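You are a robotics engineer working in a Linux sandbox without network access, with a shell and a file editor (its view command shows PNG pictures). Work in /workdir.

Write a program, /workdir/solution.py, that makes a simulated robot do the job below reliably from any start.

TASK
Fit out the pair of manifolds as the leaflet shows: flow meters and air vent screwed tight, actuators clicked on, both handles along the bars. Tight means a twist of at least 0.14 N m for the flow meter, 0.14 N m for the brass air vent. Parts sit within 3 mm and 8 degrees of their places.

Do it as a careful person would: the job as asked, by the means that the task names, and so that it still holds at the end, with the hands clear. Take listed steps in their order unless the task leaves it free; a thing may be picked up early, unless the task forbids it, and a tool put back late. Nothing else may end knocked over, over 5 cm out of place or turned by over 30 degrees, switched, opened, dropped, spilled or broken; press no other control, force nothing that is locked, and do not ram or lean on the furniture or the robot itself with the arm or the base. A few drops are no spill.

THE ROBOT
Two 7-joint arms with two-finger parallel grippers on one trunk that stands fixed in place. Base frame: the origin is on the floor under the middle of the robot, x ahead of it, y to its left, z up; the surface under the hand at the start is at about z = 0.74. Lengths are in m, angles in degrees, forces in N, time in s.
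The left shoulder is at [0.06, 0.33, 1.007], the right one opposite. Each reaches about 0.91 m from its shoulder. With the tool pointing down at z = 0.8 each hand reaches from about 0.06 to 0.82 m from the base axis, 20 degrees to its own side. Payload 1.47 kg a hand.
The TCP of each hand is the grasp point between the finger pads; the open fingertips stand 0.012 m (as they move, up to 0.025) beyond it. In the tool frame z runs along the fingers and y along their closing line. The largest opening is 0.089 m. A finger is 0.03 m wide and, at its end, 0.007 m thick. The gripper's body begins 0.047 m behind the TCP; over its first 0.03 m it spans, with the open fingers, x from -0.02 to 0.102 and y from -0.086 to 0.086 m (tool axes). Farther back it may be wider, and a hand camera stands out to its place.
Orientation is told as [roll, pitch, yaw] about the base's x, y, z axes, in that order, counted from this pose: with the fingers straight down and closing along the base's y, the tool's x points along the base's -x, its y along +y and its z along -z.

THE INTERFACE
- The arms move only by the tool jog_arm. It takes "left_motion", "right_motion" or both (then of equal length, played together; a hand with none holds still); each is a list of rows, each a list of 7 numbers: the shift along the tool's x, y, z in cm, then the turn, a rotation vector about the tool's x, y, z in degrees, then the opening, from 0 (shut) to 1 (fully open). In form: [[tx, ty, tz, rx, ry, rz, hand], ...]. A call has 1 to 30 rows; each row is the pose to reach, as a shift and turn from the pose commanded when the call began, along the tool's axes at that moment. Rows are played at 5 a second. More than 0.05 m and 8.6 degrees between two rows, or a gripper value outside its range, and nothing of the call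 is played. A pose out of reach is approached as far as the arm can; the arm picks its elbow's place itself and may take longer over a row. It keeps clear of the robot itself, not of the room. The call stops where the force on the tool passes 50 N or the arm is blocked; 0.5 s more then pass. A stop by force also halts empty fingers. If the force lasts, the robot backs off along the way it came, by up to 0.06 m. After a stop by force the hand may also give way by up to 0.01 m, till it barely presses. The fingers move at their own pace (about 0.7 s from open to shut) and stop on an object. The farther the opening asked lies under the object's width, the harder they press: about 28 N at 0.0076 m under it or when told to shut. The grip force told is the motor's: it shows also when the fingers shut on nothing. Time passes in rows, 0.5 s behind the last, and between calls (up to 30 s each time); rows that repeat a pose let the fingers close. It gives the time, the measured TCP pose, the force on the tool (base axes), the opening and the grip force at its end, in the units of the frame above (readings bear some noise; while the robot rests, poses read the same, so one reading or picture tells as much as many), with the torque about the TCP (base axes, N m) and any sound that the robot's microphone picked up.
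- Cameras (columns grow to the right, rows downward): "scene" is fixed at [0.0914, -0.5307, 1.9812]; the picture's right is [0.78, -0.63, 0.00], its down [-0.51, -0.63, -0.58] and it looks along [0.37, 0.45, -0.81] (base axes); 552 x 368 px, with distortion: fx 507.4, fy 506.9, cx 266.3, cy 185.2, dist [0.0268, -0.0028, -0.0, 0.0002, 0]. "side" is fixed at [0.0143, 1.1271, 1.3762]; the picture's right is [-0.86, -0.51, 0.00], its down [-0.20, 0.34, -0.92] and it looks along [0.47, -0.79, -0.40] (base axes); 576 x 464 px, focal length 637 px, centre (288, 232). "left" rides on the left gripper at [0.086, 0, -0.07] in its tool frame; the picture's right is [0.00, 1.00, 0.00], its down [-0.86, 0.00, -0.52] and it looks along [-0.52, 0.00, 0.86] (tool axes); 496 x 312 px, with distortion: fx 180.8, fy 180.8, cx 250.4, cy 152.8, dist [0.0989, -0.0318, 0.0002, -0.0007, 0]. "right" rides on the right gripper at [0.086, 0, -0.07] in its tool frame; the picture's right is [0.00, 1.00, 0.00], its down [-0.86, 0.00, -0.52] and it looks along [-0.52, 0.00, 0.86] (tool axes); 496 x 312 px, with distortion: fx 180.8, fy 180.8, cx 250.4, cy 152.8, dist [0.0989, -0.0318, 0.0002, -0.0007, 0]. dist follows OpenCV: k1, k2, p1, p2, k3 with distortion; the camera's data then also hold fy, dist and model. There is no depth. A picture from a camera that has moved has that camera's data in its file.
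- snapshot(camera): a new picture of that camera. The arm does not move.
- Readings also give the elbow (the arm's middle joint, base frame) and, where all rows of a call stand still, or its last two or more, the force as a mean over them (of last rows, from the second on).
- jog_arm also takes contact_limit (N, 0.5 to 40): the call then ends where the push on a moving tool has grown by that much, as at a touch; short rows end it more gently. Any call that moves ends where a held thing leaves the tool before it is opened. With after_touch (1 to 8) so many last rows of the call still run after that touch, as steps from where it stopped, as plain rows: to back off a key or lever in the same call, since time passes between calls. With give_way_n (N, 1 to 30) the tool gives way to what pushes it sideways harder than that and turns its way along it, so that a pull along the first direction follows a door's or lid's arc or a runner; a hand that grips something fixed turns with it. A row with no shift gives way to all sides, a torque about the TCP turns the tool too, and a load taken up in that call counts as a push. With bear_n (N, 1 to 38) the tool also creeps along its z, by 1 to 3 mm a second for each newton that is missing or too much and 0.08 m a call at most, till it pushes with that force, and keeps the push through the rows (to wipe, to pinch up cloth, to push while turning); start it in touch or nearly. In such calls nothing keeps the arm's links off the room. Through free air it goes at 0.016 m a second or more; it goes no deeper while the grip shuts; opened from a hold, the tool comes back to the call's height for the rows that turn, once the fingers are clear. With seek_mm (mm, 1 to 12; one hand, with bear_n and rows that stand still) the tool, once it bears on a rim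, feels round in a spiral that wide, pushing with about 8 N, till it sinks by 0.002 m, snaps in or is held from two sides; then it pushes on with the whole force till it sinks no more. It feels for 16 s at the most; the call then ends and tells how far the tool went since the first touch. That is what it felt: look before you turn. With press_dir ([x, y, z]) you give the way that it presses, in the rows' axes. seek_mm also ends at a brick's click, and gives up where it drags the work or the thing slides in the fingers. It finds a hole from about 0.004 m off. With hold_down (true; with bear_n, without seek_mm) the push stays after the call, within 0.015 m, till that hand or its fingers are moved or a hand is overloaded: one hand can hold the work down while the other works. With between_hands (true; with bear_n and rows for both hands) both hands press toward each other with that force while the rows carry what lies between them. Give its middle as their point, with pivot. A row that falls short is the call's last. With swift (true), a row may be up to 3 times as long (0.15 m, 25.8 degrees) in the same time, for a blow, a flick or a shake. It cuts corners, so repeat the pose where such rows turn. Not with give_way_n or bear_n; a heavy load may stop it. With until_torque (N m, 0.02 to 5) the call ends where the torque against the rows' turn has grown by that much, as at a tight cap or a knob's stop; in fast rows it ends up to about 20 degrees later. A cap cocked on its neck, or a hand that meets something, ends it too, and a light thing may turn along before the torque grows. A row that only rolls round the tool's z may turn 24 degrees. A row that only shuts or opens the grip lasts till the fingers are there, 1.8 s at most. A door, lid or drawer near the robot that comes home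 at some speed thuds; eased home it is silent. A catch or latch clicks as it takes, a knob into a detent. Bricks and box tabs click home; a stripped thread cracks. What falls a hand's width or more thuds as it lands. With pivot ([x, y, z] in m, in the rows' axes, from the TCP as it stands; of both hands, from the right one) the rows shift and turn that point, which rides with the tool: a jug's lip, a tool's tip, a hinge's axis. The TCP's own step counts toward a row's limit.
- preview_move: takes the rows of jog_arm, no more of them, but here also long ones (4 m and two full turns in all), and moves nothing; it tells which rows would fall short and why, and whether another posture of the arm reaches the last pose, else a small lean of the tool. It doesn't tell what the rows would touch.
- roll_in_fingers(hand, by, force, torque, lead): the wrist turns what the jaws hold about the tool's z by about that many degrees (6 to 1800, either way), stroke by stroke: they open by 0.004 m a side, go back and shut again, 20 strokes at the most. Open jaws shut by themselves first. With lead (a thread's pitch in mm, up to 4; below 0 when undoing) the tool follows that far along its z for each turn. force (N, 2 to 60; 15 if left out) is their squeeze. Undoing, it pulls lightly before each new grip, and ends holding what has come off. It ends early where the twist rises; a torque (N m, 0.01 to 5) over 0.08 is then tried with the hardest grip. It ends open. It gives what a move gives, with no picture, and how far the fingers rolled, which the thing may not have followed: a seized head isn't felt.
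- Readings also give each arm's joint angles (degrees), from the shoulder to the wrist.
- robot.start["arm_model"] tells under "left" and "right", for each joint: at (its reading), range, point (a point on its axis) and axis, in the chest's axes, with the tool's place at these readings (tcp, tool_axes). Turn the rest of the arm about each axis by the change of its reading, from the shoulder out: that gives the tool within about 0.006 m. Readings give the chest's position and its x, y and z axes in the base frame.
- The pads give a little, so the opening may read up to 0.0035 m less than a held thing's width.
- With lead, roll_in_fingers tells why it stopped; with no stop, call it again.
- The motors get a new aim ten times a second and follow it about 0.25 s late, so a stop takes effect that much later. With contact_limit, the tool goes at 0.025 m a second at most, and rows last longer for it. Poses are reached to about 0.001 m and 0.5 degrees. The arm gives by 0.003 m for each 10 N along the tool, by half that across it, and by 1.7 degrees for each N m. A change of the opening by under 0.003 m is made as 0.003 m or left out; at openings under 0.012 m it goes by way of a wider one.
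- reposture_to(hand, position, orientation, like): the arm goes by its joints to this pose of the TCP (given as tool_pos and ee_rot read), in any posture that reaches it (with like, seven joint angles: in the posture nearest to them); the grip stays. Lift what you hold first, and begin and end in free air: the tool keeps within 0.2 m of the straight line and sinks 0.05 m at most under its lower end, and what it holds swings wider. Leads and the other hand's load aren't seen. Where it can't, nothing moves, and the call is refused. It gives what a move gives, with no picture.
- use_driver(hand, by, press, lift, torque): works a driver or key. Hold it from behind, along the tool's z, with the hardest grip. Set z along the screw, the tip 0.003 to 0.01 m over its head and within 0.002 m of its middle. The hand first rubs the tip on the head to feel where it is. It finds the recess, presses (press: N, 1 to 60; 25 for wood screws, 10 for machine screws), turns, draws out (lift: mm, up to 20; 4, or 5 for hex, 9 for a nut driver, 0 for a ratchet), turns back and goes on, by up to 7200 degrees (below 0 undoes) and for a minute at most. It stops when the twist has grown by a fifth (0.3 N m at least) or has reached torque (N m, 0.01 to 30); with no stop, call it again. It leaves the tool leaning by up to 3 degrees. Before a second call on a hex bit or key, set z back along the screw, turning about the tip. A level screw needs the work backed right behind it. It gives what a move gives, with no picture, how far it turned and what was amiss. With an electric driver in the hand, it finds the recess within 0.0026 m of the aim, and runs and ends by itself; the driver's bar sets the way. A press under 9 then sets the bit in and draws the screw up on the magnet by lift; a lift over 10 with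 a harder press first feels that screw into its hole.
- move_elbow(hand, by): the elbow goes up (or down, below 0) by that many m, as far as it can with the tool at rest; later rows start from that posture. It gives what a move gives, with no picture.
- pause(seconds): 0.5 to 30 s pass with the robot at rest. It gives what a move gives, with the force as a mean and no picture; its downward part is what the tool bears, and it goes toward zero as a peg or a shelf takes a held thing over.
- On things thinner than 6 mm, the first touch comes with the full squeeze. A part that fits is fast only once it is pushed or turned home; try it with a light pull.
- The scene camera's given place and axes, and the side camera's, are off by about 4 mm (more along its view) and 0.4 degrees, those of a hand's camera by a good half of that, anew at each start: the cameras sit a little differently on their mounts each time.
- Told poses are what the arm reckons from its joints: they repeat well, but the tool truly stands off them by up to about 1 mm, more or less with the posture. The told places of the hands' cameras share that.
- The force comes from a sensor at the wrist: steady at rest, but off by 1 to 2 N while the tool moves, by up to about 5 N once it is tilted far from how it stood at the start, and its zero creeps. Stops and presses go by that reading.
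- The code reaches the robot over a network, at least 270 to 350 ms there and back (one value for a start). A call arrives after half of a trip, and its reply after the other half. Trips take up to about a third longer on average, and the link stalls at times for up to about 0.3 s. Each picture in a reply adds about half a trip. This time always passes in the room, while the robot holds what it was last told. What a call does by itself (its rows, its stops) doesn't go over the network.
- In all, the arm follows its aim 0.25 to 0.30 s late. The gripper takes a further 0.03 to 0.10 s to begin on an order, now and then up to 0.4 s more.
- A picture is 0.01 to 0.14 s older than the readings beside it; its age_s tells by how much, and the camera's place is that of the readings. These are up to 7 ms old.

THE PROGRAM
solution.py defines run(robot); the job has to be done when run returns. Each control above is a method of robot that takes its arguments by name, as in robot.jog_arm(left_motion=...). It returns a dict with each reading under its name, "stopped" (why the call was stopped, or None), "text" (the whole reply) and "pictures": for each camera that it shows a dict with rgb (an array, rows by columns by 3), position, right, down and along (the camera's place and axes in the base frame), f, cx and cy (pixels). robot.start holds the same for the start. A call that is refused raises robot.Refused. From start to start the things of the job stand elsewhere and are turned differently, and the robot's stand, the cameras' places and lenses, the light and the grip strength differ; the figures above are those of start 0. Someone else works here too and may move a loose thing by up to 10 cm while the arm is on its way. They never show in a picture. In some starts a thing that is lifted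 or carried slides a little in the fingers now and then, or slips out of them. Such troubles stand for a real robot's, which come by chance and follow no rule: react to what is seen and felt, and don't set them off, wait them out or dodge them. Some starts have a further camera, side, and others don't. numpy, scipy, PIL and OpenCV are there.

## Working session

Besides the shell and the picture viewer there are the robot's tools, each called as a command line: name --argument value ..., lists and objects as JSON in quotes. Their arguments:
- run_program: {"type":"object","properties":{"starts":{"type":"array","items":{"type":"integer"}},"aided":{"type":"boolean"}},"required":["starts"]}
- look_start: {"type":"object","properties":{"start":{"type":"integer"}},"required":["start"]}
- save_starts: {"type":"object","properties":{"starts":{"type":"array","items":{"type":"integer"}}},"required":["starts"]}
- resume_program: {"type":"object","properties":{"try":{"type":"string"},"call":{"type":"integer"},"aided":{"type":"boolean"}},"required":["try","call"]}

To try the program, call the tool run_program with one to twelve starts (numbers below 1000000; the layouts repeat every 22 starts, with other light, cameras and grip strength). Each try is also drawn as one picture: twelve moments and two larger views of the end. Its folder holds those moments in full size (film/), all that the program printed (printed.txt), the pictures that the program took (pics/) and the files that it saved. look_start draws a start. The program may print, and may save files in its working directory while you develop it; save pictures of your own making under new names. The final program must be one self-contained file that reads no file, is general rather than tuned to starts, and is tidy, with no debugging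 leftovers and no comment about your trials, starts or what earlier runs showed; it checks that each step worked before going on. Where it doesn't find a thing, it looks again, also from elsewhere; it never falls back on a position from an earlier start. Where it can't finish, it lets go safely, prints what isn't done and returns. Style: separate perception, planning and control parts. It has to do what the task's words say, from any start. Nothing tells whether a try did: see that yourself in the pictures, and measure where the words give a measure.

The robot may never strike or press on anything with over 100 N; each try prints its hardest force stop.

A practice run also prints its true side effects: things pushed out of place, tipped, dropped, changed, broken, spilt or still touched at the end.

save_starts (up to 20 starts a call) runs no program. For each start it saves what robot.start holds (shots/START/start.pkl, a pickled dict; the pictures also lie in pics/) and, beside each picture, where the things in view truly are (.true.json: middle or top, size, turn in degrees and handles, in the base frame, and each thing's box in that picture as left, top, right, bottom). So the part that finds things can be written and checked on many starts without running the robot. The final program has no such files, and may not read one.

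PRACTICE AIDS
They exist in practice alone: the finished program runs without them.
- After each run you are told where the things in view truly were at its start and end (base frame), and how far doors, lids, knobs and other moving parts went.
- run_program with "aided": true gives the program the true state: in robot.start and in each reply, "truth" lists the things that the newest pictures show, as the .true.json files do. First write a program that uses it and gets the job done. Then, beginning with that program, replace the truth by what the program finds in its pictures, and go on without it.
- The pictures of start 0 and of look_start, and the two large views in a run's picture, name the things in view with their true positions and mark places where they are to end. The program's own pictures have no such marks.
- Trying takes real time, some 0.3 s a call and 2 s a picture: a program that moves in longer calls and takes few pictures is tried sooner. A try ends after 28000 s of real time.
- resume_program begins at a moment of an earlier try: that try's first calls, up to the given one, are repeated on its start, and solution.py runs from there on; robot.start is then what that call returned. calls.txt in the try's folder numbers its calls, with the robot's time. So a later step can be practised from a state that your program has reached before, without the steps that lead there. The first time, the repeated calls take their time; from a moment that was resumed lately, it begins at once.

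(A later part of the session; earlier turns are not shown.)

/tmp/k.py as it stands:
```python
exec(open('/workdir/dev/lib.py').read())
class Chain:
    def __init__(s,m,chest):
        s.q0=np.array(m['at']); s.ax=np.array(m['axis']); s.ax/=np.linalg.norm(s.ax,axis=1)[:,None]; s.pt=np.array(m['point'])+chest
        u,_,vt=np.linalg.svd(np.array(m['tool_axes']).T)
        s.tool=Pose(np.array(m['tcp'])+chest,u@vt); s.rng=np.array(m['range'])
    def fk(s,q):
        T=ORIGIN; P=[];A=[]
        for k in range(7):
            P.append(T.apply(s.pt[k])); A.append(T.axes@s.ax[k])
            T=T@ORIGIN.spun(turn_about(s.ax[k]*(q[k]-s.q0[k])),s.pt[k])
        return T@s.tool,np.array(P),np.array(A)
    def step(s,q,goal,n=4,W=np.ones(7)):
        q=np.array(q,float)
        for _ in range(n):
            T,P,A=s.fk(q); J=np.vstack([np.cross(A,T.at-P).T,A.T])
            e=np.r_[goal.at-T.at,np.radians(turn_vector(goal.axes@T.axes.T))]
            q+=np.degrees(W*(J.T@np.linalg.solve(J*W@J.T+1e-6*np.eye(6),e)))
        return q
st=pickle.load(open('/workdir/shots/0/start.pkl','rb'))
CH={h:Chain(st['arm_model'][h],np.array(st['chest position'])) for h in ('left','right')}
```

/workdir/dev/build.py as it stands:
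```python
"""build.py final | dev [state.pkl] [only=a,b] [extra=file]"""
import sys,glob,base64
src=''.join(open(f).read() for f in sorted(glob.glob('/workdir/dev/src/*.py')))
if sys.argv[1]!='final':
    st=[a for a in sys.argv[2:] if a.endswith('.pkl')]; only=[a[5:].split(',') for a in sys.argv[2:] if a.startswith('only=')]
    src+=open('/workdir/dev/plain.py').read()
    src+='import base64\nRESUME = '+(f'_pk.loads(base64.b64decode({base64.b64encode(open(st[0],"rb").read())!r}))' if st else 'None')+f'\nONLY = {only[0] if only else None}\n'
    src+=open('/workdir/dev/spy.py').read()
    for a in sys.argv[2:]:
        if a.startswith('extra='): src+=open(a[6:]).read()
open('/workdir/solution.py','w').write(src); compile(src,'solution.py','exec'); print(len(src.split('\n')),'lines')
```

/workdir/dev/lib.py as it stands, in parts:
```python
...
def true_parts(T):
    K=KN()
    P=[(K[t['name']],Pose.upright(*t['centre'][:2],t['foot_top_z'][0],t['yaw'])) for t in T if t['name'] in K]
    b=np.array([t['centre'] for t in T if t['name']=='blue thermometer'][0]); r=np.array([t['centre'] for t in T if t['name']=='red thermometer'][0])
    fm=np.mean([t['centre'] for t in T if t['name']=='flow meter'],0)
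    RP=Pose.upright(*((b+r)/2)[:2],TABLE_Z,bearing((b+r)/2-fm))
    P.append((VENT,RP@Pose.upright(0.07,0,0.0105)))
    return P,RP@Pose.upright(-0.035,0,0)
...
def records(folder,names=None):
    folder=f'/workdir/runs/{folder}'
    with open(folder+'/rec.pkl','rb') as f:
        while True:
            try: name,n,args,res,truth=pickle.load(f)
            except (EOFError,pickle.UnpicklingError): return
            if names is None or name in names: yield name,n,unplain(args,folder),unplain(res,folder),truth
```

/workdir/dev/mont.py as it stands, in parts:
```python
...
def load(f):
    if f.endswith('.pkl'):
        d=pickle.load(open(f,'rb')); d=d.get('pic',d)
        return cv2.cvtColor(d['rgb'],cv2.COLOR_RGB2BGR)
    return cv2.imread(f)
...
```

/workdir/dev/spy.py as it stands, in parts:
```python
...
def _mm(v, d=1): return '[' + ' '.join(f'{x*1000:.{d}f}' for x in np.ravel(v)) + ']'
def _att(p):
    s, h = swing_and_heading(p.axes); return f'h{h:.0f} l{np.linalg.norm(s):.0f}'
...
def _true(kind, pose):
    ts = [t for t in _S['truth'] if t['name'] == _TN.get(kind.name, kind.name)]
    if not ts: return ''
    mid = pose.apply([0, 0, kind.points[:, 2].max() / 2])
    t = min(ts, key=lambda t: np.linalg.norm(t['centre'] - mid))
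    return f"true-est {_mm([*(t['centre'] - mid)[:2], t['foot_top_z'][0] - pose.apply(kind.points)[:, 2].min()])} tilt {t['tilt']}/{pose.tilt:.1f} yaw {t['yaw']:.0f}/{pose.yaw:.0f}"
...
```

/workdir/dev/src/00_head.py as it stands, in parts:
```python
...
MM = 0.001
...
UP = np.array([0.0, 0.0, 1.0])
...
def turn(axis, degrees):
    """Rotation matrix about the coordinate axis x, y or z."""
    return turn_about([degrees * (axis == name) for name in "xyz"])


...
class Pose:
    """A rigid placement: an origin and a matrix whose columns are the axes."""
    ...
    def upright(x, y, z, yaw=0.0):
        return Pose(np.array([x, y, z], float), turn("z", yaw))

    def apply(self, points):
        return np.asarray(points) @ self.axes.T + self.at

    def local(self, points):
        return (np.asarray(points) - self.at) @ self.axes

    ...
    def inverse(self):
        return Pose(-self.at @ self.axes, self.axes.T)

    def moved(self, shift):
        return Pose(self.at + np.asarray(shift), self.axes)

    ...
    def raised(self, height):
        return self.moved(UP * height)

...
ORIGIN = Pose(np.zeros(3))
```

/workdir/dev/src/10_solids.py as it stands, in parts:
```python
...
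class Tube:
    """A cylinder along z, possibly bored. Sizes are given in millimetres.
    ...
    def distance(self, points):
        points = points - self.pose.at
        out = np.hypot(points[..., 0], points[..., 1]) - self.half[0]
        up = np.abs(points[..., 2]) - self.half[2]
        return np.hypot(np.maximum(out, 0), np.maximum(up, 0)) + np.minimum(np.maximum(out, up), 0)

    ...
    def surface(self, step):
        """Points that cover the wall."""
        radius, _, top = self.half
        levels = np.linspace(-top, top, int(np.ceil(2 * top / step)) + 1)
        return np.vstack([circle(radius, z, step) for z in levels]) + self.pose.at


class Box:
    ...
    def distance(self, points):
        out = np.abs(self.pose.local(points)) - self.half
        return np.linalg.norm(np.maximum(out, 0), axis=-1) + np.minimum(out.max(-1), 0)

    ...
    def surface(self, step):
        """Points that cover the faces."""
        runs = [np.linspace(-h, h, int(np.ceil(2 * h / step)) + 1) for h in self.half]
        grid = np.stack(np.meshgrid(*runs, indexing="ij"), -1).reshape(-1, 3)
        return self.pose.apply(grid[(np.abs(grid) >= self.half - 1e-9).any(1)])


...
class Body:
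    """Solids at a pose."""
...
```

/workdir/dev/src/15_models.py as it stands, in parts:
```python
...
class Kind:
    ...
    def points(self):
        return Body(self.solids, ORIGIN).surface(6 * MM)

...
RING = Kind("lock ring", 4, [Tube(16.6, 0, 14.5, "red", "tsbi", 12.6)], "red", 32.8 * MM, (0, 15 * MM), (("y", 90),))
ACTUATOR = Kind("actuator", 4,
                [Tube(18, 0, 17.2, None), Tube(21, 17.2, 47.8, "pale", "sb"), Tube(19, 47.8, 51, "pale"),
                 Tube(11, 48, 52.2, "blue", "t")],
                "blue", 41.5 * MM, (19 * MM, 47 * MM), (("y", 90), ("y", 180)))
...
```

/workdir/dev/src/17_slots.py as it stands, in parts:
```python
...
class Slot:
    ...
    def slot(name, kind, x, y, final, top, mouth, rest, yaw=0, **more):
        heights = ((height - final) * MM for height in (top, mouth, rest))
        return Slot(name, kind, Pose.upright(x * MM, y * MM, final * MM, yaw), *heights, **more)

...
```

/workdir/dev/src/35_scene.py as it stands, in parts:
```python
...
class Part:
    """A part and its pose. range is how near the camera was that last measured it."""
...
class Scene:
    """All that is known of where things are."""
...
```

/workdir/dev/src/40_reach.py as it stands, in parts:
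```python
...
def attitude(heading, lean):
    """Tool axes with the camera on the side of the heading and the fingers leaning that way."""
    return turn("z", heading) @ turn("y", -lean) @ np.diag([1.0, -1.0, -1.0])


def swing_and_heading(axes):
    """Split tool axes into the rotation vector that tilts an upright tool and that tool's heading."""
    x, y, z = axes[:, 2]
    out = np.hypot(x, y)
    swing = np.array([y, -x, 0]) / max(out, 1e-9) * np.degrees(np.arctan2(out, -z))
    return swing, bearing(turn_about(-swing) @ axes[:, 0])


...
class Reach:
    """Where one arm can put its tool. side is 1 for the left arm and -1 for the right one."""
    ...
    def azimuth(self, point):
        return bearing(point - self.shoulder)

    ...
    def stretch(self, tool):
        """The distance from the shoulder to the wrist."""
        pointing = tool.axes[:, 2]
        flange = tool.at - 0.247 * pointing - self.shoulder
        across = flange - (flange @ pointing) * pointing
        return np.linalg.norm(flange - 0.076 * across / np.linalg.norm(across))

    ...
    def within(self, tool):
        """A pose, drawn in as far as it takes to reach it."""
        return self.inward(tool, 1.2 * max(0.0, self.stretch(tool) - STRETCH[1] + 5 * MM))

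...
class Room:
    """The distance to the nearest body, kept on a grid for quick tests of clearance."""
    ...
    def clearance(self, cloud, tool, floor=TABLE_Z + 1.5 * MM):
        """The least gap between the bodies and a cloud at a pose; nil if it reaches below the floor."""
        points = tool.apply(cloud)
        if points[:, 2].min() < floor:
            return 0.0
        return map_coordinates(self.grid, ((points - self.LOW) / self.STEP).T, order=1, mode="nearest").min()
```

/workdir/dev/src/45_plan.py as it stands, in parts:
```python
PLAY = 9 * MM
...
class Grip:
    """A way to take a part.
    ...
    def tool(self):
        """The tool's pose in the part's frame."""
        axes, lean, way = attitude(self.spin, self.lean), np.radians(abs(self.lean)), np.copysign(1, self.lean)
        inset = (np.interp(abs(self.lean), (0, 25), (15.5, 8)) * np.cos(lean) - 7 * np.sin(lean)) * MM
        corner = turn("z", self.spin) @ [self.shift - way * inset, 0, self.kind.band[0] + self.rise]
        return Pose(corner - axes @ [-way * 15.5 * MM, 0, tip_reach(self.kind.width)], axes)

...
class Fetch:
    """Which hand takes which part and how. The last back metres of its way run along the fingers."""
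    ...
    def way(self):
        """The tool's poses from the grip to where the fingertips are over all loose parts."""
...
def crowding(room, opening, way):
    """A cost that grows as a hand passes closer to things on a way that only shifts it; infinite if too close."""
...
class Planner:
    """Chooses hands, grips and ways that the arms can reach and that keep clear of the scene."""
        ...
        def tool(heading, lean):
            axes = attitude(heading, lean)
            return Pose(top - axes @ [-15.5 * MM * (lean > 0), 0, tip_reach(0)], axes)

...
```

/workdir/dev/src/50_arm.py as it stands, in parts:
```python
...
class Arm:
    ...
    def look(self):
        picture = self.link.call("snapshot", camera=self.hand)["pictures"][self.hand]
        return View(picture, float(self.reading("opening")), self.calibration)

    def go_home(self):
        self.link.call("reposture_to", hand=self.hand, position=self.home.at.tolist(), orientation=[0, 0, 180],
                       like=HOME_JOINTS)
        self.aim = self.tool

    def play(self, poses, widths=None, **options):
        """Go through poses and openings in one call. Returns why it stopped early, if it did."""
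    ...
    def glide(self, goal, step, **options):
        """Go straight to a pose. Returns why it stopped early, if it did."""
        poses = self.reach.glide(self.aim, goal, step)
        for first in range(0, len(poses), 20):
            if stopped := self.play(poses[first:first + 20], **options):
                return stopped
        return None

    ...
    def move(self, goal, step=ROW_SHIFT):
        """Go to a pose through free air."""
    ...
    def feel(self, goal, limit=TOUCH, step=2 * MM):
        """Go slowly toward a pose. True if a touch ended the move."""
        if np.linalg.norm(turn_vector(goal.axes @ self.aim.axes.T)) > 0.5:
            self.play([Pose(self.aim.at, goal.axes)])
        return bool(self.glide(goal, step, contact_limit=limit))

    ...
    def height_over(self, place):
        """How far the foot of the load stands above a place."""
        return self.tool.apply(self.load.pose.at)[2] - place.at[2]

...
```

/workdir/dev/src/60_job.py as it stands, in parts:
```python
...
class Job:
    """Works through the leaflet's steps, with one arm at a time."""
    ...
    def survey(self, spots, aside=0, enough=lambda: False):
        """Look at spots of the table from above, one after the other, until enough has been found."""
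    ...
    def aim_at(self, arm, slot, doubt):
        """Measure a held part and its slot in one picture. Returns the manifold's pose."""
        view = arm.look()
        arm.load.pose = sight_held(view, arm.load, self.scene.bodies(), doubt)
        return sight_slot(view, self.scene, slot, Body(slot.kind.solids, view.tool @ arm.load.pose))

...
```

```bash
cd /workdir && cat >> /tmp/k.py <<'E'
RE={'left':Reach(np.array([0.06,0.33,1.007])),'right':Reach(np.array([0.06,-0.33,1.007]))}
QH=np.array([-12.5,-21,-1.3,127.3,-0.5,73.5,-13.6])
def follow(C,R,q,goal,step=0.03):
    for p in R.glide(C.fk(q)[0],goal,step): q=C.step(q,p,2)
    return q
HOUS=Body([Tube(38,30,85,None),Tube(38,-40,30,None)],ORIGIN).surface(0.008)
def housing(C,q):
    T,P,A=C.fk(q); a=A[5]; x=np.cross(A[4],a); return Pose(P[5],np.c_[x,np.cross(a,x),a]).apply(HOUS)
def roll(C,q):
    T,P,A=C.fk(q); w=T.local(P[5]); return np.degrees(np.arctan2(w[1],-w[0])), np.linalg.norm(P[5]-P[0])
def planar(R,tool):
    s,h=swing_and_heading(tool.axes); lean=np.linalg.norm(s)
    return [Pose(R.within(Pose(tool.at,attitude(R.azimuth(tool.at),l))).at,attitude(R.azimuth(tool.at),l)) for l in (min(lean,30),lean)]
E
cat > /tmp/k4.py <<'E'
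exec(open('/tmp/k.py').read())
import re
C=CH['left']; R=RE['left']; q=QH
act=Body(ACTUATOR.solids,Pose.upright(0.668,0.368,0.74))
L=open('runs/018_start0/log.txt').read().split('\n')
for l in L:
    m=re.search(r'#(\d+) t\d+ l (\w\w\w)\d+.*?\[([-\d. ]+)\] h(-?\d+) l(\d+)',l)
    if not m or not 300<int(m[1])<402: continue
    if m[2]=='rep': q=QH; continue
    p=Pose(np.array(m[3].split(),float)/1000,attitude(float(m[4]),float(m[5]))); q=follow(C,R,q,p)
    H=housing(C,q)
    if int(m[1])>358: print(m[1],m[3],m[4],m[5],np.round(q).astype(int),'roll %.0f st %.3f'%roll(C,q),'low',np.round(H[H[:,2].argmin()]*1000),'gap %.0f'%(act.distance(H).min()*1000),'LEANT' if 'leant' in l else '')
E
python /tmp/k4.py
```

```text
360 646.3 198.5 920.1 -22 36 [-21  14  34 127  -1   6 -12] roll 12 st 0.402 low [ 468.  339. 1028.] gap 294 
361 897.4 322.5 881.3 -15 50 [-17  61  26  66  -8   9 -21] roll 20 st 0.605 low [668. 429. 926.] gap 141 
362 896.7 321.2 862.3 -14 50 [-15  63  24  66  -8   7 -19] roll 19 st 0.604 low [666. 427. 908.] gap 123 
364 894.9 320.3 859.5 -14 60 [-20  66  31  71 -11  -8 -24] roll 24 st 0.593 low [646. 416. 857.] gap 73 
366 894.9 320.3 859.5 -14 60 [-20  66  31  71 -11  -8 -24] roll 24 st 0.593 low [646. 416. 857.] gap 73 
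367 899.5 322.1 785.8 -14 61 [-20  79  35  62 -14 -11 -28] roll 28 st 0.611 low [645. 409. 777.] gap 0 LEANT
368 899.5 322.4 785.8 -14 61 [-20  79  35  62 -14 -11 -28] roll 28 st 0.611 low [645. 409. 777.] gap 0 LEANT
369 894.1 320.1 857.2 -14 60 [-20  67  31  71 -10  -9 -24] roll 24 st 0.592 low [644. 416. 855.] gap 71 LEANT
370 894.4 320.3 857.2 -15 60 [-21  67  33  71 -12  -8 -25] roll 25 st 0.593 low [646. 418. 854.] gap 71 
372 894.3 320.2 858.4 -15 60 [-21  67  33  71 -12  -8 -25] roll 25 st 0.593 low [646. 418. 855.] gap 73 
373 895.4 321.3 781.6 -15 61 [-21  80  37  63 -15 -11 -30] roll 29 st 0.609 low [650. 410. 773.] gap -0 LEANT
374 895.3 321.3 781.6 -15 60 [-21  79  36  64 -15 -10 -29] roll 29 st 0.609 low [651. 411. 777.] gap 1 
375 894.6 320.3 858.3 -14 60 [-20  67  31  71 -10  -9 -24] roll 24 st 0.592 low [645. 416. 856.] gap 72 
376 894.7 320.4 858.4 -14 60 [-20  67  31  71 -10  -9 -24] roll 24 st 0.593 low [645. 416. 856.] gap 72 
378 894.7 320.4 858.4 -14 60 [-20  67  31  71 -10  -9 -24] roll 24 st 0.593 low [645. 416. 856.] gap 72 
379 897.4 321.1 780.9 -15 60 [-20  79  36  62 -15 -10 -29] roll 29 st 0.611 low [645. 410. 777.] gap 1 LEANT
380 897.7 321.8 781.7 -15 60 [-20  79  36  62 -15 -10 -29] roll 29 st 0.611 low [645. 411. 777.] gap 1 
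381 894.8 320.8 858.6 -15 60 [-22  67  33  71 -12  -8 -26] roll 25 st 0.593 low [647. 418. 856.] gap 73 
382 894.7 320.7 859.1 -15 60 [-22  67  33  71 -12  -8 -25] roll 25 st 0.593 low [646. 418. 856.] gap 73 
384 894.9 320.2 858.6 -14 60 [-20  67  31  71 -10  -9 -24] roll 24 st 0.593 low [645. 416. 856.] gap 72 
385 896.4 320.3 780.1 -14 60 [-19  79  34  63 -13 -11 -28] roll 28 st 0.610 low [651. 409. 776.] gap -1 LEANT
386 896.3 320.4 780.1 -14 60 [-19  79  34  63 -13 -11 -28] roll 28 st 0.610 low [651. 409. 776.] gap -1 
387 893.9 320.0 857.9 -14 60 [-20  66  31  71 -10  -9 -24] roll 24 st 0.592 low [644. 416. 855.] gap 72 
388 894.2 320.2 858.2 -14 60 [-20  66  31  71 -10  -9 -24] roll 24 st 0.592 low [645. 416. 856.] gap 72 
390 894.2 320.1 858.2 -14 60 [-20  66  31  71 -10  -9 -24] roll 24 st 0.592 low [645. 416. 856.] gap 72 
391 897.3 321.2 780.5 -14 61 [-20  80  35  63 -14 -12 -28] roll 28 st 0.611 low [651. 408. 772.] gap -2 LEANT
392 897.5 321.2 780.4 -14 61 [-20  80  35  62 -14 -12 -28] roll 28 st 0.611 low [651. 408. 772.] gap -2 LEANT
393 894.1 320.4 857.0 -14 60 [-20  67  32  71 -10  -9 -24] roll 24 st 0.592 low [644. 416. 855.] gap 71 LEANT
394 894.4 319.9 858.1 -14 60 [-20  66  31  71 -10  -9 -24] roll 24 st 0.592 low [645. 415. 856.] gap 72 
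396 894.5 319.9 858.0 -15 60 [-21  67  33  71 -12  -8 -26] roll 25 st 0.593 low [646. 417. 855.] gap 72 
397 897.3 321.0 776.4 -15 61 [-21  81  37  62 -16 -11 -30] roll 30 st 0.612 low [651. 408. 767.] gap -5 LEANT
398 895.9 323.5 775.7 -14 61 [-20  80  36  63 -14 -12 -29] roll 29 st 0.610 low [648. 408. 767.] gap -4 LEANT
399 896.6 321.4 771.2 -14 60 [-19  80  34  62 -13 -11 -29] roll 29 st 0.612 low [650. 407. 767.] gap -6 LEANT
400 897.0 322.0 771.5 -14 60 [-19  80  35  62 -14 -11 -29] roll 29 st 0.613 low [650. 408. 767.] gap -6 LEANT
401 894.2 320.8 858.2 -14 60 [-20  66  32  71 -10  -9 -25] roll 25 st 0.592 low [644. 415. 856.] gap 72 
```

```bash
cd /workdir && cat > /tmp/k5.py <<'E'
exec(open('/tmp/k.py').read())
C=CH['left']; R=RE['left']
for s in eval(sys.argv[1]):
    V,T,M=survey(s); P,Rk=true_parts(T)
    S=Scene(M); S.rack=Rk; S.loose=[Part(k,Pose(p.at,M.axes)) if not k.period else Part(k,p) for k,p in P]
    PL=Planner(S,RE); room=PL.fixed
    for part in S.loose:
        if part.pose.at[0]<0.87 or part.pose.at[1]<0: continue
        full=Room([p.body for p in S.loose if p is not part and p.kind is not RING],room); o=[]
        for lean in (35,40,45,50,55,60,65,70):
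            for h in range(-60,31,5):
                g=Grip(part.kind,lean,0,0.0025,h); t=part.pose@g.tool
                if R.stretch(t)>0.626: continue
                ways=[Fetch('left',part,g,back).way() for back in (0,0.045)]
                c,w=min(((crowding(full,part.kind.width+PLAY,w),w) for w in ways),key=lambda x:x[0])
                if c==np.inf: continue
                q=QH
                for p in planar(R,w[-1])+w[::-1]: q=follow(C,R,q,p)
                H=housing(C,q); r,st=roll(C,q)
                o.append((full.clearance(H,ORIGIN),f"l{lean}h{h}:r{r:.0f},s{st*1000:.0f},z{H[:,2].min()*1000:.0f},g{full.clearance(H,ORIGIN)*1000:.0f}"))
        o.sort(key=lambda x:-x[0])
        print(s,np.round(part.pose.at[:2]*1000),len(o),*[x[1] for x in o[:6]],flush=True)
E
python /tmp/k5.py "[22,23,24,25,28,29,31,33,34,41,42,43]"
```

```text
22 [906. 318.] 26 l45h-15:r24,s625,z835,g24 l45h-10:r14,s623,z841,g24 l45h-5:r5,s622,z848,g24 l50h-25:r41,s626,z809,g24 l50h-20:r33,s622,z810,g24 l50h-15:r24,s619,z813,g24
23 [892. 277.] 8 l55h-40:r55,s627,z790,g24 l55h-35:r45,s619,z787,g24 l60h-40:r55,s625,z767,g24 l60h-35:r44,s618,z763,g24 l60h-30:r32,s615,z763,g24 l65h-40:r57,s624,z744,g24
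24 [905. 273.] 3 l60h-35:r49,s629,z764,g0 l65h-35:r50,s629,z741,g0 l65h-30:r37,s626,z738,g0
25 [882. 276.] 12 l50h-40:r53,s621,z812,g24 l55h-45:r60,s626,z793,g24 l55h-40:r52,s618,z789,g21 l60h-45:r61,s625,z770,g16 l55h-35:r43,s611,z786,g14 l60h-40:r52,s616,z765,g6
28 [898. 332.] 50 l40h-10:r15,s625,z861,g24 l40h-5:r7,s623,z867,g24 l40h0:r-2,s623,z873,g24 l40h5:r-10,s623,z870,g24 l40h10:r-19,s625,z868,g24 l45h-25:r41,s626,z832,g24
29 [872. 286.] 23 l40h-40:r52,s626,z854,g24 l45h-45:r59,s626,z836,g24 l45h-40:r52,s618,z833,g24 l45h-35:r45,s610,z832,g24 l50h-45:r59,s621,z814,g24 l50h-40:r51,s612,z811,g24
31 [890. 283.] 13 l50h-35:r47,s621,z810,g24 l55h-40:r55,s625,z790,g24 l55h-35:r46,s618,z787,g24 l55h-30:r36,s612,z786,g24 l60h-25:r19,s611,z769,g11 l65h-20:r-8,s619,z760,g10
31 [883. 343.] 81 l35h-15:r23,s625,z877,g24 l35h-10:r16,s622,z881,g24 l35h-5:r8,s621,z886,g24 l35h0:r-0,s620,z892,g24 l35h5:r-8,s620,z889,g24 l35h10:r-16,s622,z888,g24
33 [878. 285.] 21 l45h-40:r53,s624,z834,g24 l45h-35:r46,s616,z832,g24 l50h-40:r53,s618,z812,g24 l50h-35:r45,s610,z810,g24 l55h-45:r60,s623,z793,g24 l55h-30:r32,s602,z787,g24
34 [872. 250.] 38 l35h-30:r34,s624,z874,g24 l40h-40:r49,s625,z854,g24 l40h-35:r43,s619,z853,g24 l40h-30:r35,s613,z854,g24 l45h-45:r57,s625,z835,g24 l45h-40:r51,s617,z833,g24
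41 [880. 295.] 29 l45h-40:r56,s626,z834,g24 l45h-35:r47,s618,z832,g24 l45h-30:r40,s612,z832,g24 l50h-40:r56,s620,z813,g24 l50h-35:r49,s612,z810,g24 l50h-30:r38,s606,z809,g24
42 [877. 266.] 6 l55h-45:r58,s621,z791,g24 l60h-45:r58,s619,z768,g24 l60h-40:r48,s612,z764,g24 l65h-50:r69,s629,z754,g22 l65h-45:r60,s619,z746,g20 l65h-40:r50,s612,z741,g0
42 [900. 322.] 31 l40h-5:r5,s625,z869,g24 l45h-20:r32,s623,z833,g24 l45h-15:r23,s619,z836,g24 l45h-10:r13,s617,z842,g24 l45h-5:r4,s616,z849,g24 l50h-30:r48,s626,z810,g24
43 [885. 284.] 18 l45h-35:r47,s623,z832,g24 l50h-40:r54,s625,z812,g24 l50h-35:r46,s617,z810,g24 l55h-40:r54,s621,z789,g24 l55h-35:r44,s614,z787,g24 l60h-45:r63,s628,z772,g24
43 [898. 340.] 51 l40h-10:r17,s625,z860,g24 l40h-5:r8,s624,z866,g24 l40h0:r-1,s623,z873,g24 l40h5:r-9,s623,z870,g24 l40h10:r-18,s625,z869,g24 l45h-20:r34,s622,z832,g24
```

```bash
cd /workdir && cat > dev/e22.py <<'E'
def run(robot):
    job=Job(robot); arm=job.arms['left']; L=arm.link; out=[]
    for a in job.arms.values(): a.go_home()
    S=arm.reach.shoulder
    def P(r,z,h,l,az=18): return Pose(np.array([S[0]+r*np.cos(np.radians(az)),S[1]+r*np.sin(np.radians(az)),z]),attitude(az+h,l))
    for h,l,r0 in ((0,45,0.835),(-31,60,0.835),(0,0,0.69)):
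        arm.move(P(0.6,0.98,0,l)); arm.move(P(r0-0.03,0.90,h,l)); arm.move(P(r0,0.83,h,l))
        for k in range(1,9):
            g=P(r0+0.005*k,0.83,h,l); arm.play([g]); t=L.readings['text']
            print(h,l,f'st{arm.reach.stretch(g)*1000:.0f} got{arm.reach.stretch(arm.tool)*1000:.1f}',_mm(arm.tool.at-g.at),L.readings['left_joint angles'],'short' in t)
            if np.linalg.norm(arm.tool.at-g.at)>0.009: break
        arm.aim=arm.tool
        arm.move(P(r0-0.03,0.90,h,l)); arm.move(P(0.6,0.98,0,l)); print(L.readings['left_joint angles']); arm.move(P(0.6,0.98,0,20));print(L.readings['left_joint angles'])
E
python dev/build.py dev extra=dev/e22.py
```

```text
1966 lines
```

run_program --starts '[0]' --aided true

```text
start 0: the program crashed; ended at 51 s after 31 calls; force stops 0; side effects: none; picture: runs/021_start0/film.png
truly, at the start (base frame, m): red lock ring middle [0.703, 0.276, 0.747], turned -96.0 degrees; red lock ring middle [0.731, 0.348, 0.747], turned -91.0 degrees; red lock ring middle [0.781, 0.209, 0.747], turned -95.0 degrees; red lock ring middle [0.906, 0.318, 0.747], turned -67.0 degrees; red thermometer middle [0.667, -0.339, 0.764], turned -96.0 degrees; red butterfly handle middle [0.542, 0.448, 0.752], turned -39.0 degrees; blue thermometer middle [0.674, -0.269, 0.764], turned -96.0 degrees; blue butterfly handle middle [0.724, 0.44, 0.752], turned 9.0 degrees; flow meter middle [0.54, -0.254, 0.785], turned -96.0 degrees; valve actuator middle [0.471, 0.195, 0.766], turned -103.0 degrees; flow meter middle [0.605, -0.261, 0.785], turned -81.0 degrees; valve actuator middle [0.561, 0.33, 0.766], turned -62.0 degrees; flow meter middle [0.532, -0.324, 0.785], turned -66.0 degrees; valve actuator middle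 [0.633, 0.261, 0.766], turned -73.0 degrees; flow meter middle [0.597, -0.331, 0.785], turned -51.0 degrees; valve actuator middle [0.668, 0.368, 0.766], turned -113.0 degrees
truly, at the end (base frame, m): red lock ring middle [0.703, 0.276, 0.747], turned -96.0 degrees; red lock ring middle [0.731, 0.348, 0.747], turned -91.0 degrees; red lock ring middle [0.781, 0.209, 0.747], turned -95.0 degrees; red lock ring middle [0.906, 0.318, 0.747], turned -67.0 degrees; red thermometer middle [0.667, -0.339, 0.764], turned -96.0 degrees; red butterfly handle middle [0.542, 0.448, 0.752], turned -39.0 degrees; blue thermometer middle [0.674, -0.269, 0.764], turned -96.0 degrees; blue butterfly handle middle [0.724, 0.44, 0.752], turned 9.0 degrees; flow meter middle [0.54, -0.254, 0.785], turned -96.0 degrees; valve actuator middle [0.471, 0.195, 0.766], turned -103.0 degrees; flow meter middle [0.605, -0.261, 0.785], turned -81.0 degrees; valve actuator middle [0.561, 0.33, 0.766], turned -62.0 degrees; flow meter middle [0.532, -0.324, 0.785], turned -66.0 degrees; valve actuator middle [0.633, 0.261, 0.766], turned -73.0 degrees; flow meter middle [0.597, -0.331, 0.785], turned -51.0 degrees; valve actuator middle [0.668, 0.368, 0.766], turned -113.0 degrees
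0 45 st614 got614.2 [0.1 -0.7 -0.1] [-17.3, 64.7, -0.9, 60.4, 2.0, 10.0, -1.1] False
0 45 st619 got619.3 [0.1 -0.1 0.5] [-17.4, 66.2, -0.9, 57.6, 2.0, 11.3, -1.1] False
0 45 st624 got624.3 [0.2 -0.3 1.1] [-17.4, 67.8, -1.0, 54.4, 2.0, 12.9, -1.0] False
0 45 st629 got629.5 [0.4 -0.5 0.1] [-17.4, 69.7, -1.1, 51.0, 2.0, 14.4, -0.9] False
0 45 st634 got633.7 [-0.2 -0.3 0.8] [-17.4, 71.5, -1.1, 47.5, 1.9, 16.0, -0.9] False
0 45 st639 got639.0 [-0.3 0.1 0.2] [-17.5, 74.2, -1.1, 42.6, 1.9, 18.4, -0.8] False
0 45 st644 got644.4 [0.5 0.1 1.5] [-17.5, 77.7, -1.2, 35.9, 1.8, 21.4, -0.6] False
0 45 st649 got648.5 [-0.1 -1.2 1.6] [-17.6, 83.4, -1.3, 25.3, 1.7, 26.4, -0.3] False
[-16.1, 5.2, -1.7, 130.9, 2.0, -1.0, -1.7]
[-15.3, 10.9, -3.0, 108.2, 1.0, 40.6, -0.8]
-31 60 st616 got615.6 [0.3 0.1 0.7] [-53.0, 91.6, 72.0, 56.0, -47.5, 17.3, -37.9] False
-31 60 st621 got620.1 [-0.1 -0.3 0.7] [-51.7, 92.2, 72.8, 53.5, -46.8, 18.4, -39.2] False
-31 60 st626 got625.6 [0.6 -0.4 1.4] [-49.8, 92.9, 73.8, 50.2, -45.8, 19.8, -40.9] False
-31 60 st630 got629.9 [-0.2 -0.1 1.0] [-48.1, 93.5, 74.7, 47.1, -45.0, 21.0, -42.5] False
-31 60 st635 got635.2 [-0.1 0.7 1.0] [-45.8, 94.3, 75.8, 43.0, -43.8, 22.6, -44.5] False
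-31 60 st640 got640.2 [0.5 -0.8 1.2] [-42.9, 95.0, 77.0, 38.1, -42.5, 24.5, -46.8] False
-31 60 st645 got644.7 [-0.5 1.3 0.7] [-39.4, 95.8, 78.4, 31.7, -40.6, 26.9, -50.0] False
-31 60 st650 got647.9 [-2.4 -0.4 -0.4] [-30.1, 93.9, 60.0, 18.0, -11.3, 30.5, -61.4] False
Traceback (most recent call last):
  File "solution.py", line 1965, in run
    arm.move(P(r0-0.03,0.90,h,l)); arm.move(P(0.6,0.98,0,l)); print(L.readings['left_joint angles']); arm.move(P(0.6,0.98,0,20));print(L.readings['left_joint angles'])
    ~~~~~~~~^^^^^^^^^^^^^^^^^^^^^
  File "solution.py", line 1444, in move
    raise Mishap(f"the {self.hand} arm does not reach its goal")
<run_path>.Mishap: the left arm does not reach its goal
```

```bash
cd /workdir && cat > dev/e23.py <<'E'
def _ins(self, arm, slot, turned):
    place = self.aim_at(arm, slot, 5.0) @ turned
    up = 6.3*MM*(slot.kind is RING)
    place = place.raised(up)
    def tool(p,h): return p.raised(h) @ arm.load.pose.inverse()
    print('==',slot.name,_att(arm.aim),'mouth %.1f rest %.1f'%(slot.mouth*1000,slot.rest*1000))
    for off,bear,w in (((2.5,0),8,4),((0,-1.2),8,3),((-1.5,1.5),4,4),((0,0),8,3)):
        p=place.moved(np.r_[off,0]*MM)
        arm.move(tool(p,slot.mouth+6*MM),8*MM)
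        t=arm.feel(tool(p,slot.rest-4*MM)); h0=arm.height_over(place); t0=arm.link.readings['time']
        arm.play([arm.aim]*2,bear_n=bear,seek_mm=w,press_dir=(arm.aim.axes.T@-UP).tolist())
        L=arm.link.readings; ex=[l for l in L['text'].split('\n') if not l.startswith(('left_', 'right_', 'chest', 'time', 'stops so far')) and 'joints allow' not in l]
        h1=arm.height_over(place); at=arm.tool.apply(arm.load.pose.at)-place.at; F=arm.force; dt=L['time']-t0
        arm.aim=Pose(arm.tool.at,arm.aim.axes); st=arm.aim
        arm.play([arm.aim.raised(3*MM)]); s=arm.aim; hit=arm.feel(arm.aim.moved(arm.aim.axes[:,1]*2.5*MM),3,1*MM); d=(arm.tool.at-s.at)@s.axes[:,1]; arm.play([s])
        print(off,bear,w,t,'h %.1f->%.1f'%(h0*1000,h1*1000),_mm(at[:2]),F,'%.0fs'%dt,'side',hit,'%.1f'%(d*1000),'|'.join(ex)[:230])
        if off!=(0,0):
            arm.move(arm.aim.raised(slot.top+8*MM-h1),8*MM); v=arm.look(); print('   ',_true(slot.kind,arm.tool@arm.load.pose))
    arm.play([st]); return place
Job.insert=_ins
Job.screw=lambda self,slot:None
Job.click=lambda self,slot:None
Job.inspect=lambda *a:None
E
python dev/build.py dev "only=meter 4,ring 4,actuator 4,blue" extra=dev/e23.py
```

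```text
1976 lines
```

run_program --starts '[0]' --aided true

```text
start 0: the program ran to its end; ended at 558 s after 272 calls; force stops 0; side effects: none; picture: runs/022_start0/film.png
truly, at the start (base frame, m): red lock ring middle [0.703, 0.276, 0.747], turned -96.0 degrees; red lock ring middle [0.731, 0.348, 0.747], turned -91.0 degrees; red lock ring middle [0.781, 0.209, 0.747], turned -95.0 degrees; red lock ring middle [0.906, 0.318, 0.747], turned -67.0 degrees; red thermometer middle [0.667, -0.339, 0.764], turned -96.0 degrees; red butterfly handle middle [0.542, 0.448, 0.752], turned -39.0 degrees; blue thermometer middle [0.674, -0.269, 0.764], turned -96.0 degrees; blue butterfly handle middle [0.724, 0.44, 0.752], turned 9.0 degrees; flow meter middle [0.54, -0.254, 0.785], turned -96.0 degrees; valve actuator middle [0.471, 0.195, 0.766], turned -103.0 degrees; flow meter middle [0.605, -0.261, 0.785], turned -81.0 degrees; valve actuator middle [0.561, 0.33, 0.766], turned -62.0 degrees; flow meter middle [0.532, -0.324, 0.785], turned -66.0 degrees; valve actuator middle [0.633, 0.261, 0.766], turned -73.0 degrees; flow meter middle [0.597, -0.331, 0.785], turned -51.0 degrees; valve actuator middle [0.668, 0.368, 0.766], turned -113.0 degrees
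truly, at the end (base frame, m): red lock ring middle [0.703, 0.276, 0.747], turned -96.0 degrees; red lock ring middle [0.705, -0.065, 0.869], turned -120.0 degrees; red lock ring middle [0.781, 0.209, 0.747], turned -95.0 degrees; red lock ring middle [0.906, 0.318, 0.747], turned -67.0 degrees; red thermometer middle [0.666, -0.339, 0.764], turned -96.0 degrees; red butterfly handle middle [0.542, 0.448, 0.752], turned -39.0 degrees; blue thermometer middle [0.605, -0.125, 0.823], turned -87.0 degrees; blue butterfly handle middle [0.605, 0.186, 0.835], turned -90.0 degrees; flow meter middle [0.54, -0.254, 0.785], turned -96.0 degrees; valve actuator middle [0.471, 0.195, 0.766], turned -103.0 degrees; flow meter middle [0.605, -0.261, 0.785], turned -81.0 degrees; valve actuator middle [0.605, -0.065, 0.85], turned -93.0 degrees; flow meter middle [0.532, -0.324, 0.785], turned -66.0 degrees; valve actuator middle [0.633, 0.261, 0.766], turned -73.0 degrees; flow meter middle [0.705, -0.065, 0.876], turned -53.0 degrees; valve actuator middle [0.668, 0.368, 0.766], turned -113.0 degrees
ue 0.6 the right tool went since the first touch: [-0.004, 0.0008, -0.0113]|stopped in row 2 (right hand): it sank and bears again, or is held from two sides; the commanded pose is now the measured one
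    true-est [-0.3 0.5 -1.9] tilt 7/0.8 yaw -89/1
(0, -1.2) 8 3 True h 11.6->0.3 [-0.2 1.0] [0.7 0.7 0. ] 3s side True 0.5 the right tool went since the first touch: [-0.0001, -0.0002, -0.0098]|stopped in row 2 (right hand): it sank and bears again, or is held from two sides; the commanded pose is now the measured one
    true-est [0.2 0.6 -1.2] tilt 7/0.9 yaw -89/0
(-1.5, 1.5) 4 4 True h 6.2->-0.6 [-0.4 0.6] [ 0.4 -0.3  0.8] 12s side True 0.2 the right tool went since the first touch: [0.0011, -0.0009, -0.0026]|stopped in row 2 (right hand): it sank and bears again, or is held from two sides; the commanded pose is now the measured one
    true-est [0.3 0.7 -2.0] tilt 7/1.6 yaw -90/-0
(0, 0) 8 3 True h 0.5->-1.7 [-0.6 -0.9] [ 1.4  0.2 -0.7] 14s side True 0.5 the right tool went since the first touch: [-0.0023, -0.0024, -0.002]|stopped in row 2 (right hand): it sank and bears again, or is held from two sides; the commanded pose is now the measured one
== blue handle h-89 l0 mouth 9.8 rest 0.0
(2.5, 0) 8 4 True h 10.4->-0.7 [0.5 -0.4] [ 0.3 -0.9  0.5] 4s side True 0.8 the left tool went since the first touch: [-0.0022, -0.0006, -0.0112]|stopped in row 2 (left hand): it sank and bears again, or is held from two sides; the commanded pose is now the measured one
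    true-est [0.5 0.3 0.4] tilt 0/0.5 yaw -90/-90
(0, -1.2) 8 3 True h -0.7->-0.3 [-0.1 -0.7] [0.5 0.  0.7] 8s side True -0.1 the left tool went since the first touch: [-0.0011, 0.0007, 0.0001]|stopped in row 2 (left hand): it sank and bears again, or is held from two sides; the commanded pose is now the measured one
    true-est [0.2 0.6 0.1] tilt 1/1.0 yaw -90/-90
(-1.5, 1.5) 4 4 True h 9.8->-0.6 [0.4 -0.8] [-0.1 -0.7  0.3] 5s side True 0.7 the left tool went since the first touch: [0.0016, -0.0007, -0.0101]|stopped in row 2 (left hand): it sank and bears again, or is held from two sides; the commanded pose is now the measured one
    true-est [0.2 0.4 -0.2] tilt 1/0.7 yaw -90/-90
(0, 0) 8 3 True h 1.4->-0.8 [0.0 -0.6] [ 0.3 -0.7  0.9] 6s side True 0.2 the left tool went since the first touch: [-0.001, -0.0001, 0.0001]|stopped in row 2 (left hand): it sank and bears again, or is held from two sides; the commanded pose is now the measured one
All parts are fitted.
calls 272 sim 558 s real 582 s cpu 20 s
```

```bash
cd /workdir && sed 's/the [a-z]* tool went since the first touch://; s/stopped in row . ([a-z]* hand)://; s/; the commanded.*//' runs/022_start0/printed.txt | head -34 | cut -c1-200
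```

```text
== flow meter 4 h46 l10 mouth 12.3 rest 6.3
(2.5, 0) 8 4 True h 11.4->6.3 [0.1 0.4] [-0.3  0.3 -0.5] 3s side True -0.1  [-0.0021, -0.0004, -0.0053]| it sank and bears again, or is held from two sides
    true-est [-0.4 -0.5 0.9] tilt 0/0.3 yaw -7/46
(0, -1.2) 8 3 True h 6.6->6.6 [0.3 0.2] [-0.4  1.   0.6] 7s side True 0.8  [-0.0002, -0.0001, 0.0]| it sank and bears again, or is held from two sides
    true-est [-0.3 -0.3 -0.1] tilt 1/0.9 yaw -8/45
(-1.5, 1.5) 4 4 True h 9.7->7.1 [-0.4 -0.3] [ 0.8 -0.1  1.7] 9s side False 1.2  [0.0001, -0.0015, -0.0044]| it sank and bears again, or is held from two sides
    true-est [-0.5 0.1 -0.4] tilt 1/1.0 yaw -8/46
(0, 0) 8 3 True h 6.8->6.7 [-0.2 -0.2] [ 0.  -0.1  0.6] 6s side True -0.0  [-0.0002, -0.0001, 0.0]| it sank and bears again, or is held from two sides
== lock ring 4 h-29 l30 mouth 19.7 rest 0.0
(2.5, 0) 8 4 True h 19.7->-0.1 [0.1 0.5] [ 0.2 -0.7  0.2] 5s side False 1.3  [-0.0025, 0.0004, -0.02]| it sank and bears again, or is held from two sides
    true-est [0.6 -0.0 0.3] tilt 0/0.1 yaw -121/-30
(0, -1.2) 8 3 True h 18.1->-0.2 [-0.3 -0.7] [0.6 0.1 0. ] 5s side True 0.0  [-0.0002, 0.0006, -0.0187]| it sank and bears again, or is held from two sides
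    true-est [-0.2 0.3 -0.3] tilt 0/0.1 yaw -120/-29
(-1.5, 1.5) 4 4 True h 18.0->-0.2 [-0.5 -0.0] [ 0.5 -0.1  0.3] 4s side False 0.6  [0.0003, -0.0006, -0.0179]| it sank and bears again, or is held from two sides
    true-est [-0.2 -0.2 0.4] tilt 0/0.1 yaw -120/-29
(0, 0) 8 3 True h -0.2->0.2 [-0.5 -0.1] [ 1.  -0.1  0.3] 4s side False 0.4  [-0.0015, 0.0006, 0.0001]| it sank and bears again, or is held from two sides
== actuator 4 h-29 l0 mouth 7.3 rest 1.5
(2.5, 0) 8 4 True h 8.3->1.8 [1.0 -1.0] [ 0.  -0.9  0.8] 3s side True -0.0  [-0.0005, -0.0004, -0.0063]|heard: snap| it sank and bears again, or is held from two sides
HEARD 148 heard: pop
    true-est [-0.5 0.7 -2.3] tilt 0/0.1 yaw -93/-30
(0, -1.2) 8 3 True h 7.9->3.5 [1.1 -0.8] [ 0.9 -0.4  0.1] 8s side False 0.8  [-0.0011, 0.0009, 0.0003]| it sank and bears again, or is held from two sides
    true-est [-0.4 0.3 -1.9] tilt 1/1.4 yaw -92/-30
(-1.5, 1.5) 4 4 True h 10.4->3.8 [-0.1 -0.3] [0.5 0.  1.5] 5s side False 0.9  [0.0015, -0.0014, -0.0063]| it sank and bears again, or is held from two sides
    true-est [-0.8 1.2 -3.4] tilt 3/0.1 yaw -92/-30
(0, 0) 8 3 True h 3.8->3.0 [1.4 -0.7] [-5.5 -5.9  7.3] 18s side False 0.2  [0.0013, 0.0007, -0.0007]
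== blue thermometer h61 l0 mouth 12.5 rest 0.0
(2.5, 0) 8 4 True h 12.7->1.2 [0.0 1.1] [ 1.1 -0.2 -0.5] 8s side True 0.6  [-0.004, 0.0008, -0.0113]| it sank and bears again, or is held from two sides
    true-est [-0.3 0.5 -1.9] tilt 7/0.8 yaw -89/1
(0, -1.2) 8 3 True h 11.6->0.3 [-0.2 1.0] [0.7 0.7 0. ] 3s side True 0.5  [-0.0001, -0.0002, -0.0098]| it sank and bears again, or is held from two sides
    true-est [0.2 0.6 -1.2] tilt 7/0.9 yaw -89/0
(-1.5, 1.5) 4 4 True h 6.2->-0.6 [-0.4 0.6] [ 0.4 -0.3  0.8] 12s side True 0.2  [0.0011, -0.0009, -0.0026]| it sank and bears again, or is held from two sides
    true-est [0.3 0.7 -2.0] tilt 7/1.6 yaw -90/-0
(0, 0) 8 3 True h 0.5->-1.7 [-0.6 -0.9] [ 1.4  0.2 -0.7] 14s side True 0.5  [-0.0023, -0.0024, -0.002]| it sank and bears again, or is held from two sides
== blue handle h-89 l0 mouth 9.8 rest 0.0
```

```bash
cd /workdir && cat > /tmp/h1.py <<'E'
exec(open('/workdir/dev/lib.py').read())
TN={'lock ring': 'red lock ring', 'actuator': 'valve actuator', 'red handle': 'red butterfly handle', 'blue handle': 'blue butterfly handle'}
def true(kind,pose,truth):
    ts=[t for t in truth if t['name']==TN.get(kind.name,kind.name)]
    if not ts: return None
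    mid=pose.apply([0,0,kind.points[:,2].max()/2]); t=min(ts,key=lambda t:np.linalg.norm(t['centre']-mid))
    return np.r_[(t['centre']-mid)[:2],t['foot_top_z'][0]-pose.apply(kind.points)[:,2].min()]*1000,t
if __name__=='__main__':
  for f in ('018_start0','018_start1','018_start2','018_start4'):
    o=[]
    for name,n,a,r,T in records(f,['sight_held']):
        v,l,oth,d=a
        if d<1: continue
        t=true(l.kind,v.tool@l.pose,T)
        if t is None: continue
        s,h=swing_and_heading(v.tool.axes); e=turn('z',-h)@t[0]
        o.append(f"{l.kind.name[:6]} l{np.linalg.norm(s):.0f} {e[0]:.1f},{e[1]:.1f},{e[2]:.1f} t{t[1]['tilt']}")
    print(f,' | '.join(o))
  print(t[1])
E
python /tmp/h1.py
```

```text
018_start0 flow m l30 -0.5,0.5,-0.5 t0 | flow m l30 -0.5,0.6,0.2 t0 | flow m l20 -0.9,0.1,0.5 t0 | flow m l10 0.1,0.2,0.4 t0 | lock r l30 0.0,0.7,-0.1 t0 | lock r l20 0.6,-0.3,0.2 t0 | lock r l60 0.2,-0.5,0.2 t0 | actuat l0 0.6,0.2,-0.0 t0 | actuat l0 0.4,0.5,0.7 t0 | actuat l0 0.5,0.4,-0.3 t0 | actuat l0 -0.2,0.3,-0.0 t0 | blue t l0 -0.8,0.6,-0.4 t1 | red th l10 0.1,0.3,-1.2 t0 | blue h l0 -1.2,1.1,0.8 t0 | red ha l0 0.6,-0.3,-3.6 t91 | red ha l0 0.5,-1.2,1.6 t91 | red ha l0 -0.2,-0.6,0.7 t92 | red ha l0 -3.6,-3.5,-0.5 t91 | red ha l0 -3.8,-3.2,-0.8 t91
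018_start1 flow m l30 -0.6,0.6,0.9 t1 | flow m l30 -0.7,0.6,0.5 t0 | flow m l20 0.1,0.3,0.6 t0 | flow m l10 0.7,0.8,0.3 t1 | lock r l30 -1.1,-0.0,-0.3 t0 | lock r l20 -1.1,-0.4,0.8 t0 | lock r l40 -2.2,-0.1,-0.1 t0
018_start2 flow m l31 -1.1,-0.2,-0.4 t0 | flow m l30 -0.5,-0.6,0.5 t0 | flow m l20 -0.1,-0.3,-0.1 t0 | flow m l10 -0.9,-0.3,-0.1 t0 | lock r l30 -0.0,-0.7,-0.0 t0 | lock r l20 -1.1,-0.5,0.1 t0 | lock r l30 0.4,-0.3,1.0 t0 | lock r l70 0.2,-0.2,-0.1 t0
018_start4 flow m l30 0.8,-0.2,0.2 t0 | flow m l20 0.6,-0.5,0.2 t0 | flow m l21 2.3,0.6,11.2 t0 | flow m l10 5.1,-0.1,10.2 t0 | lock r l30 0.6,-0.4,0.8 t0 | lock r l20 -0.1,-0.0,0.8 t0 | lock r l30 0.1,-0.3,-0.0 t0 | lock r l40 0.6,-0.6,0.4 t0 | actuat l0 -0.4,-0.2,0.2 t0 | actuat l0 -1.4,-0.1,0.5 t0 | actuat l0 -0.2,-0.2,-0.2 t0 | red th l0 1.6,0.3,-0.3 t0 | blue h l11 -0.1,0.6,-0.7 t0 | red ha l0 -1.4,0.3,0.6 t0
{'name': 'red butterfly handle', 'centre': [0.705, 0.186, 0.895], 'size': [0.058, 0.02, 0.025], 'yaw': -90.0, 'tilt': 0, 'foot_top_z': [0.883, 0.908]}
```

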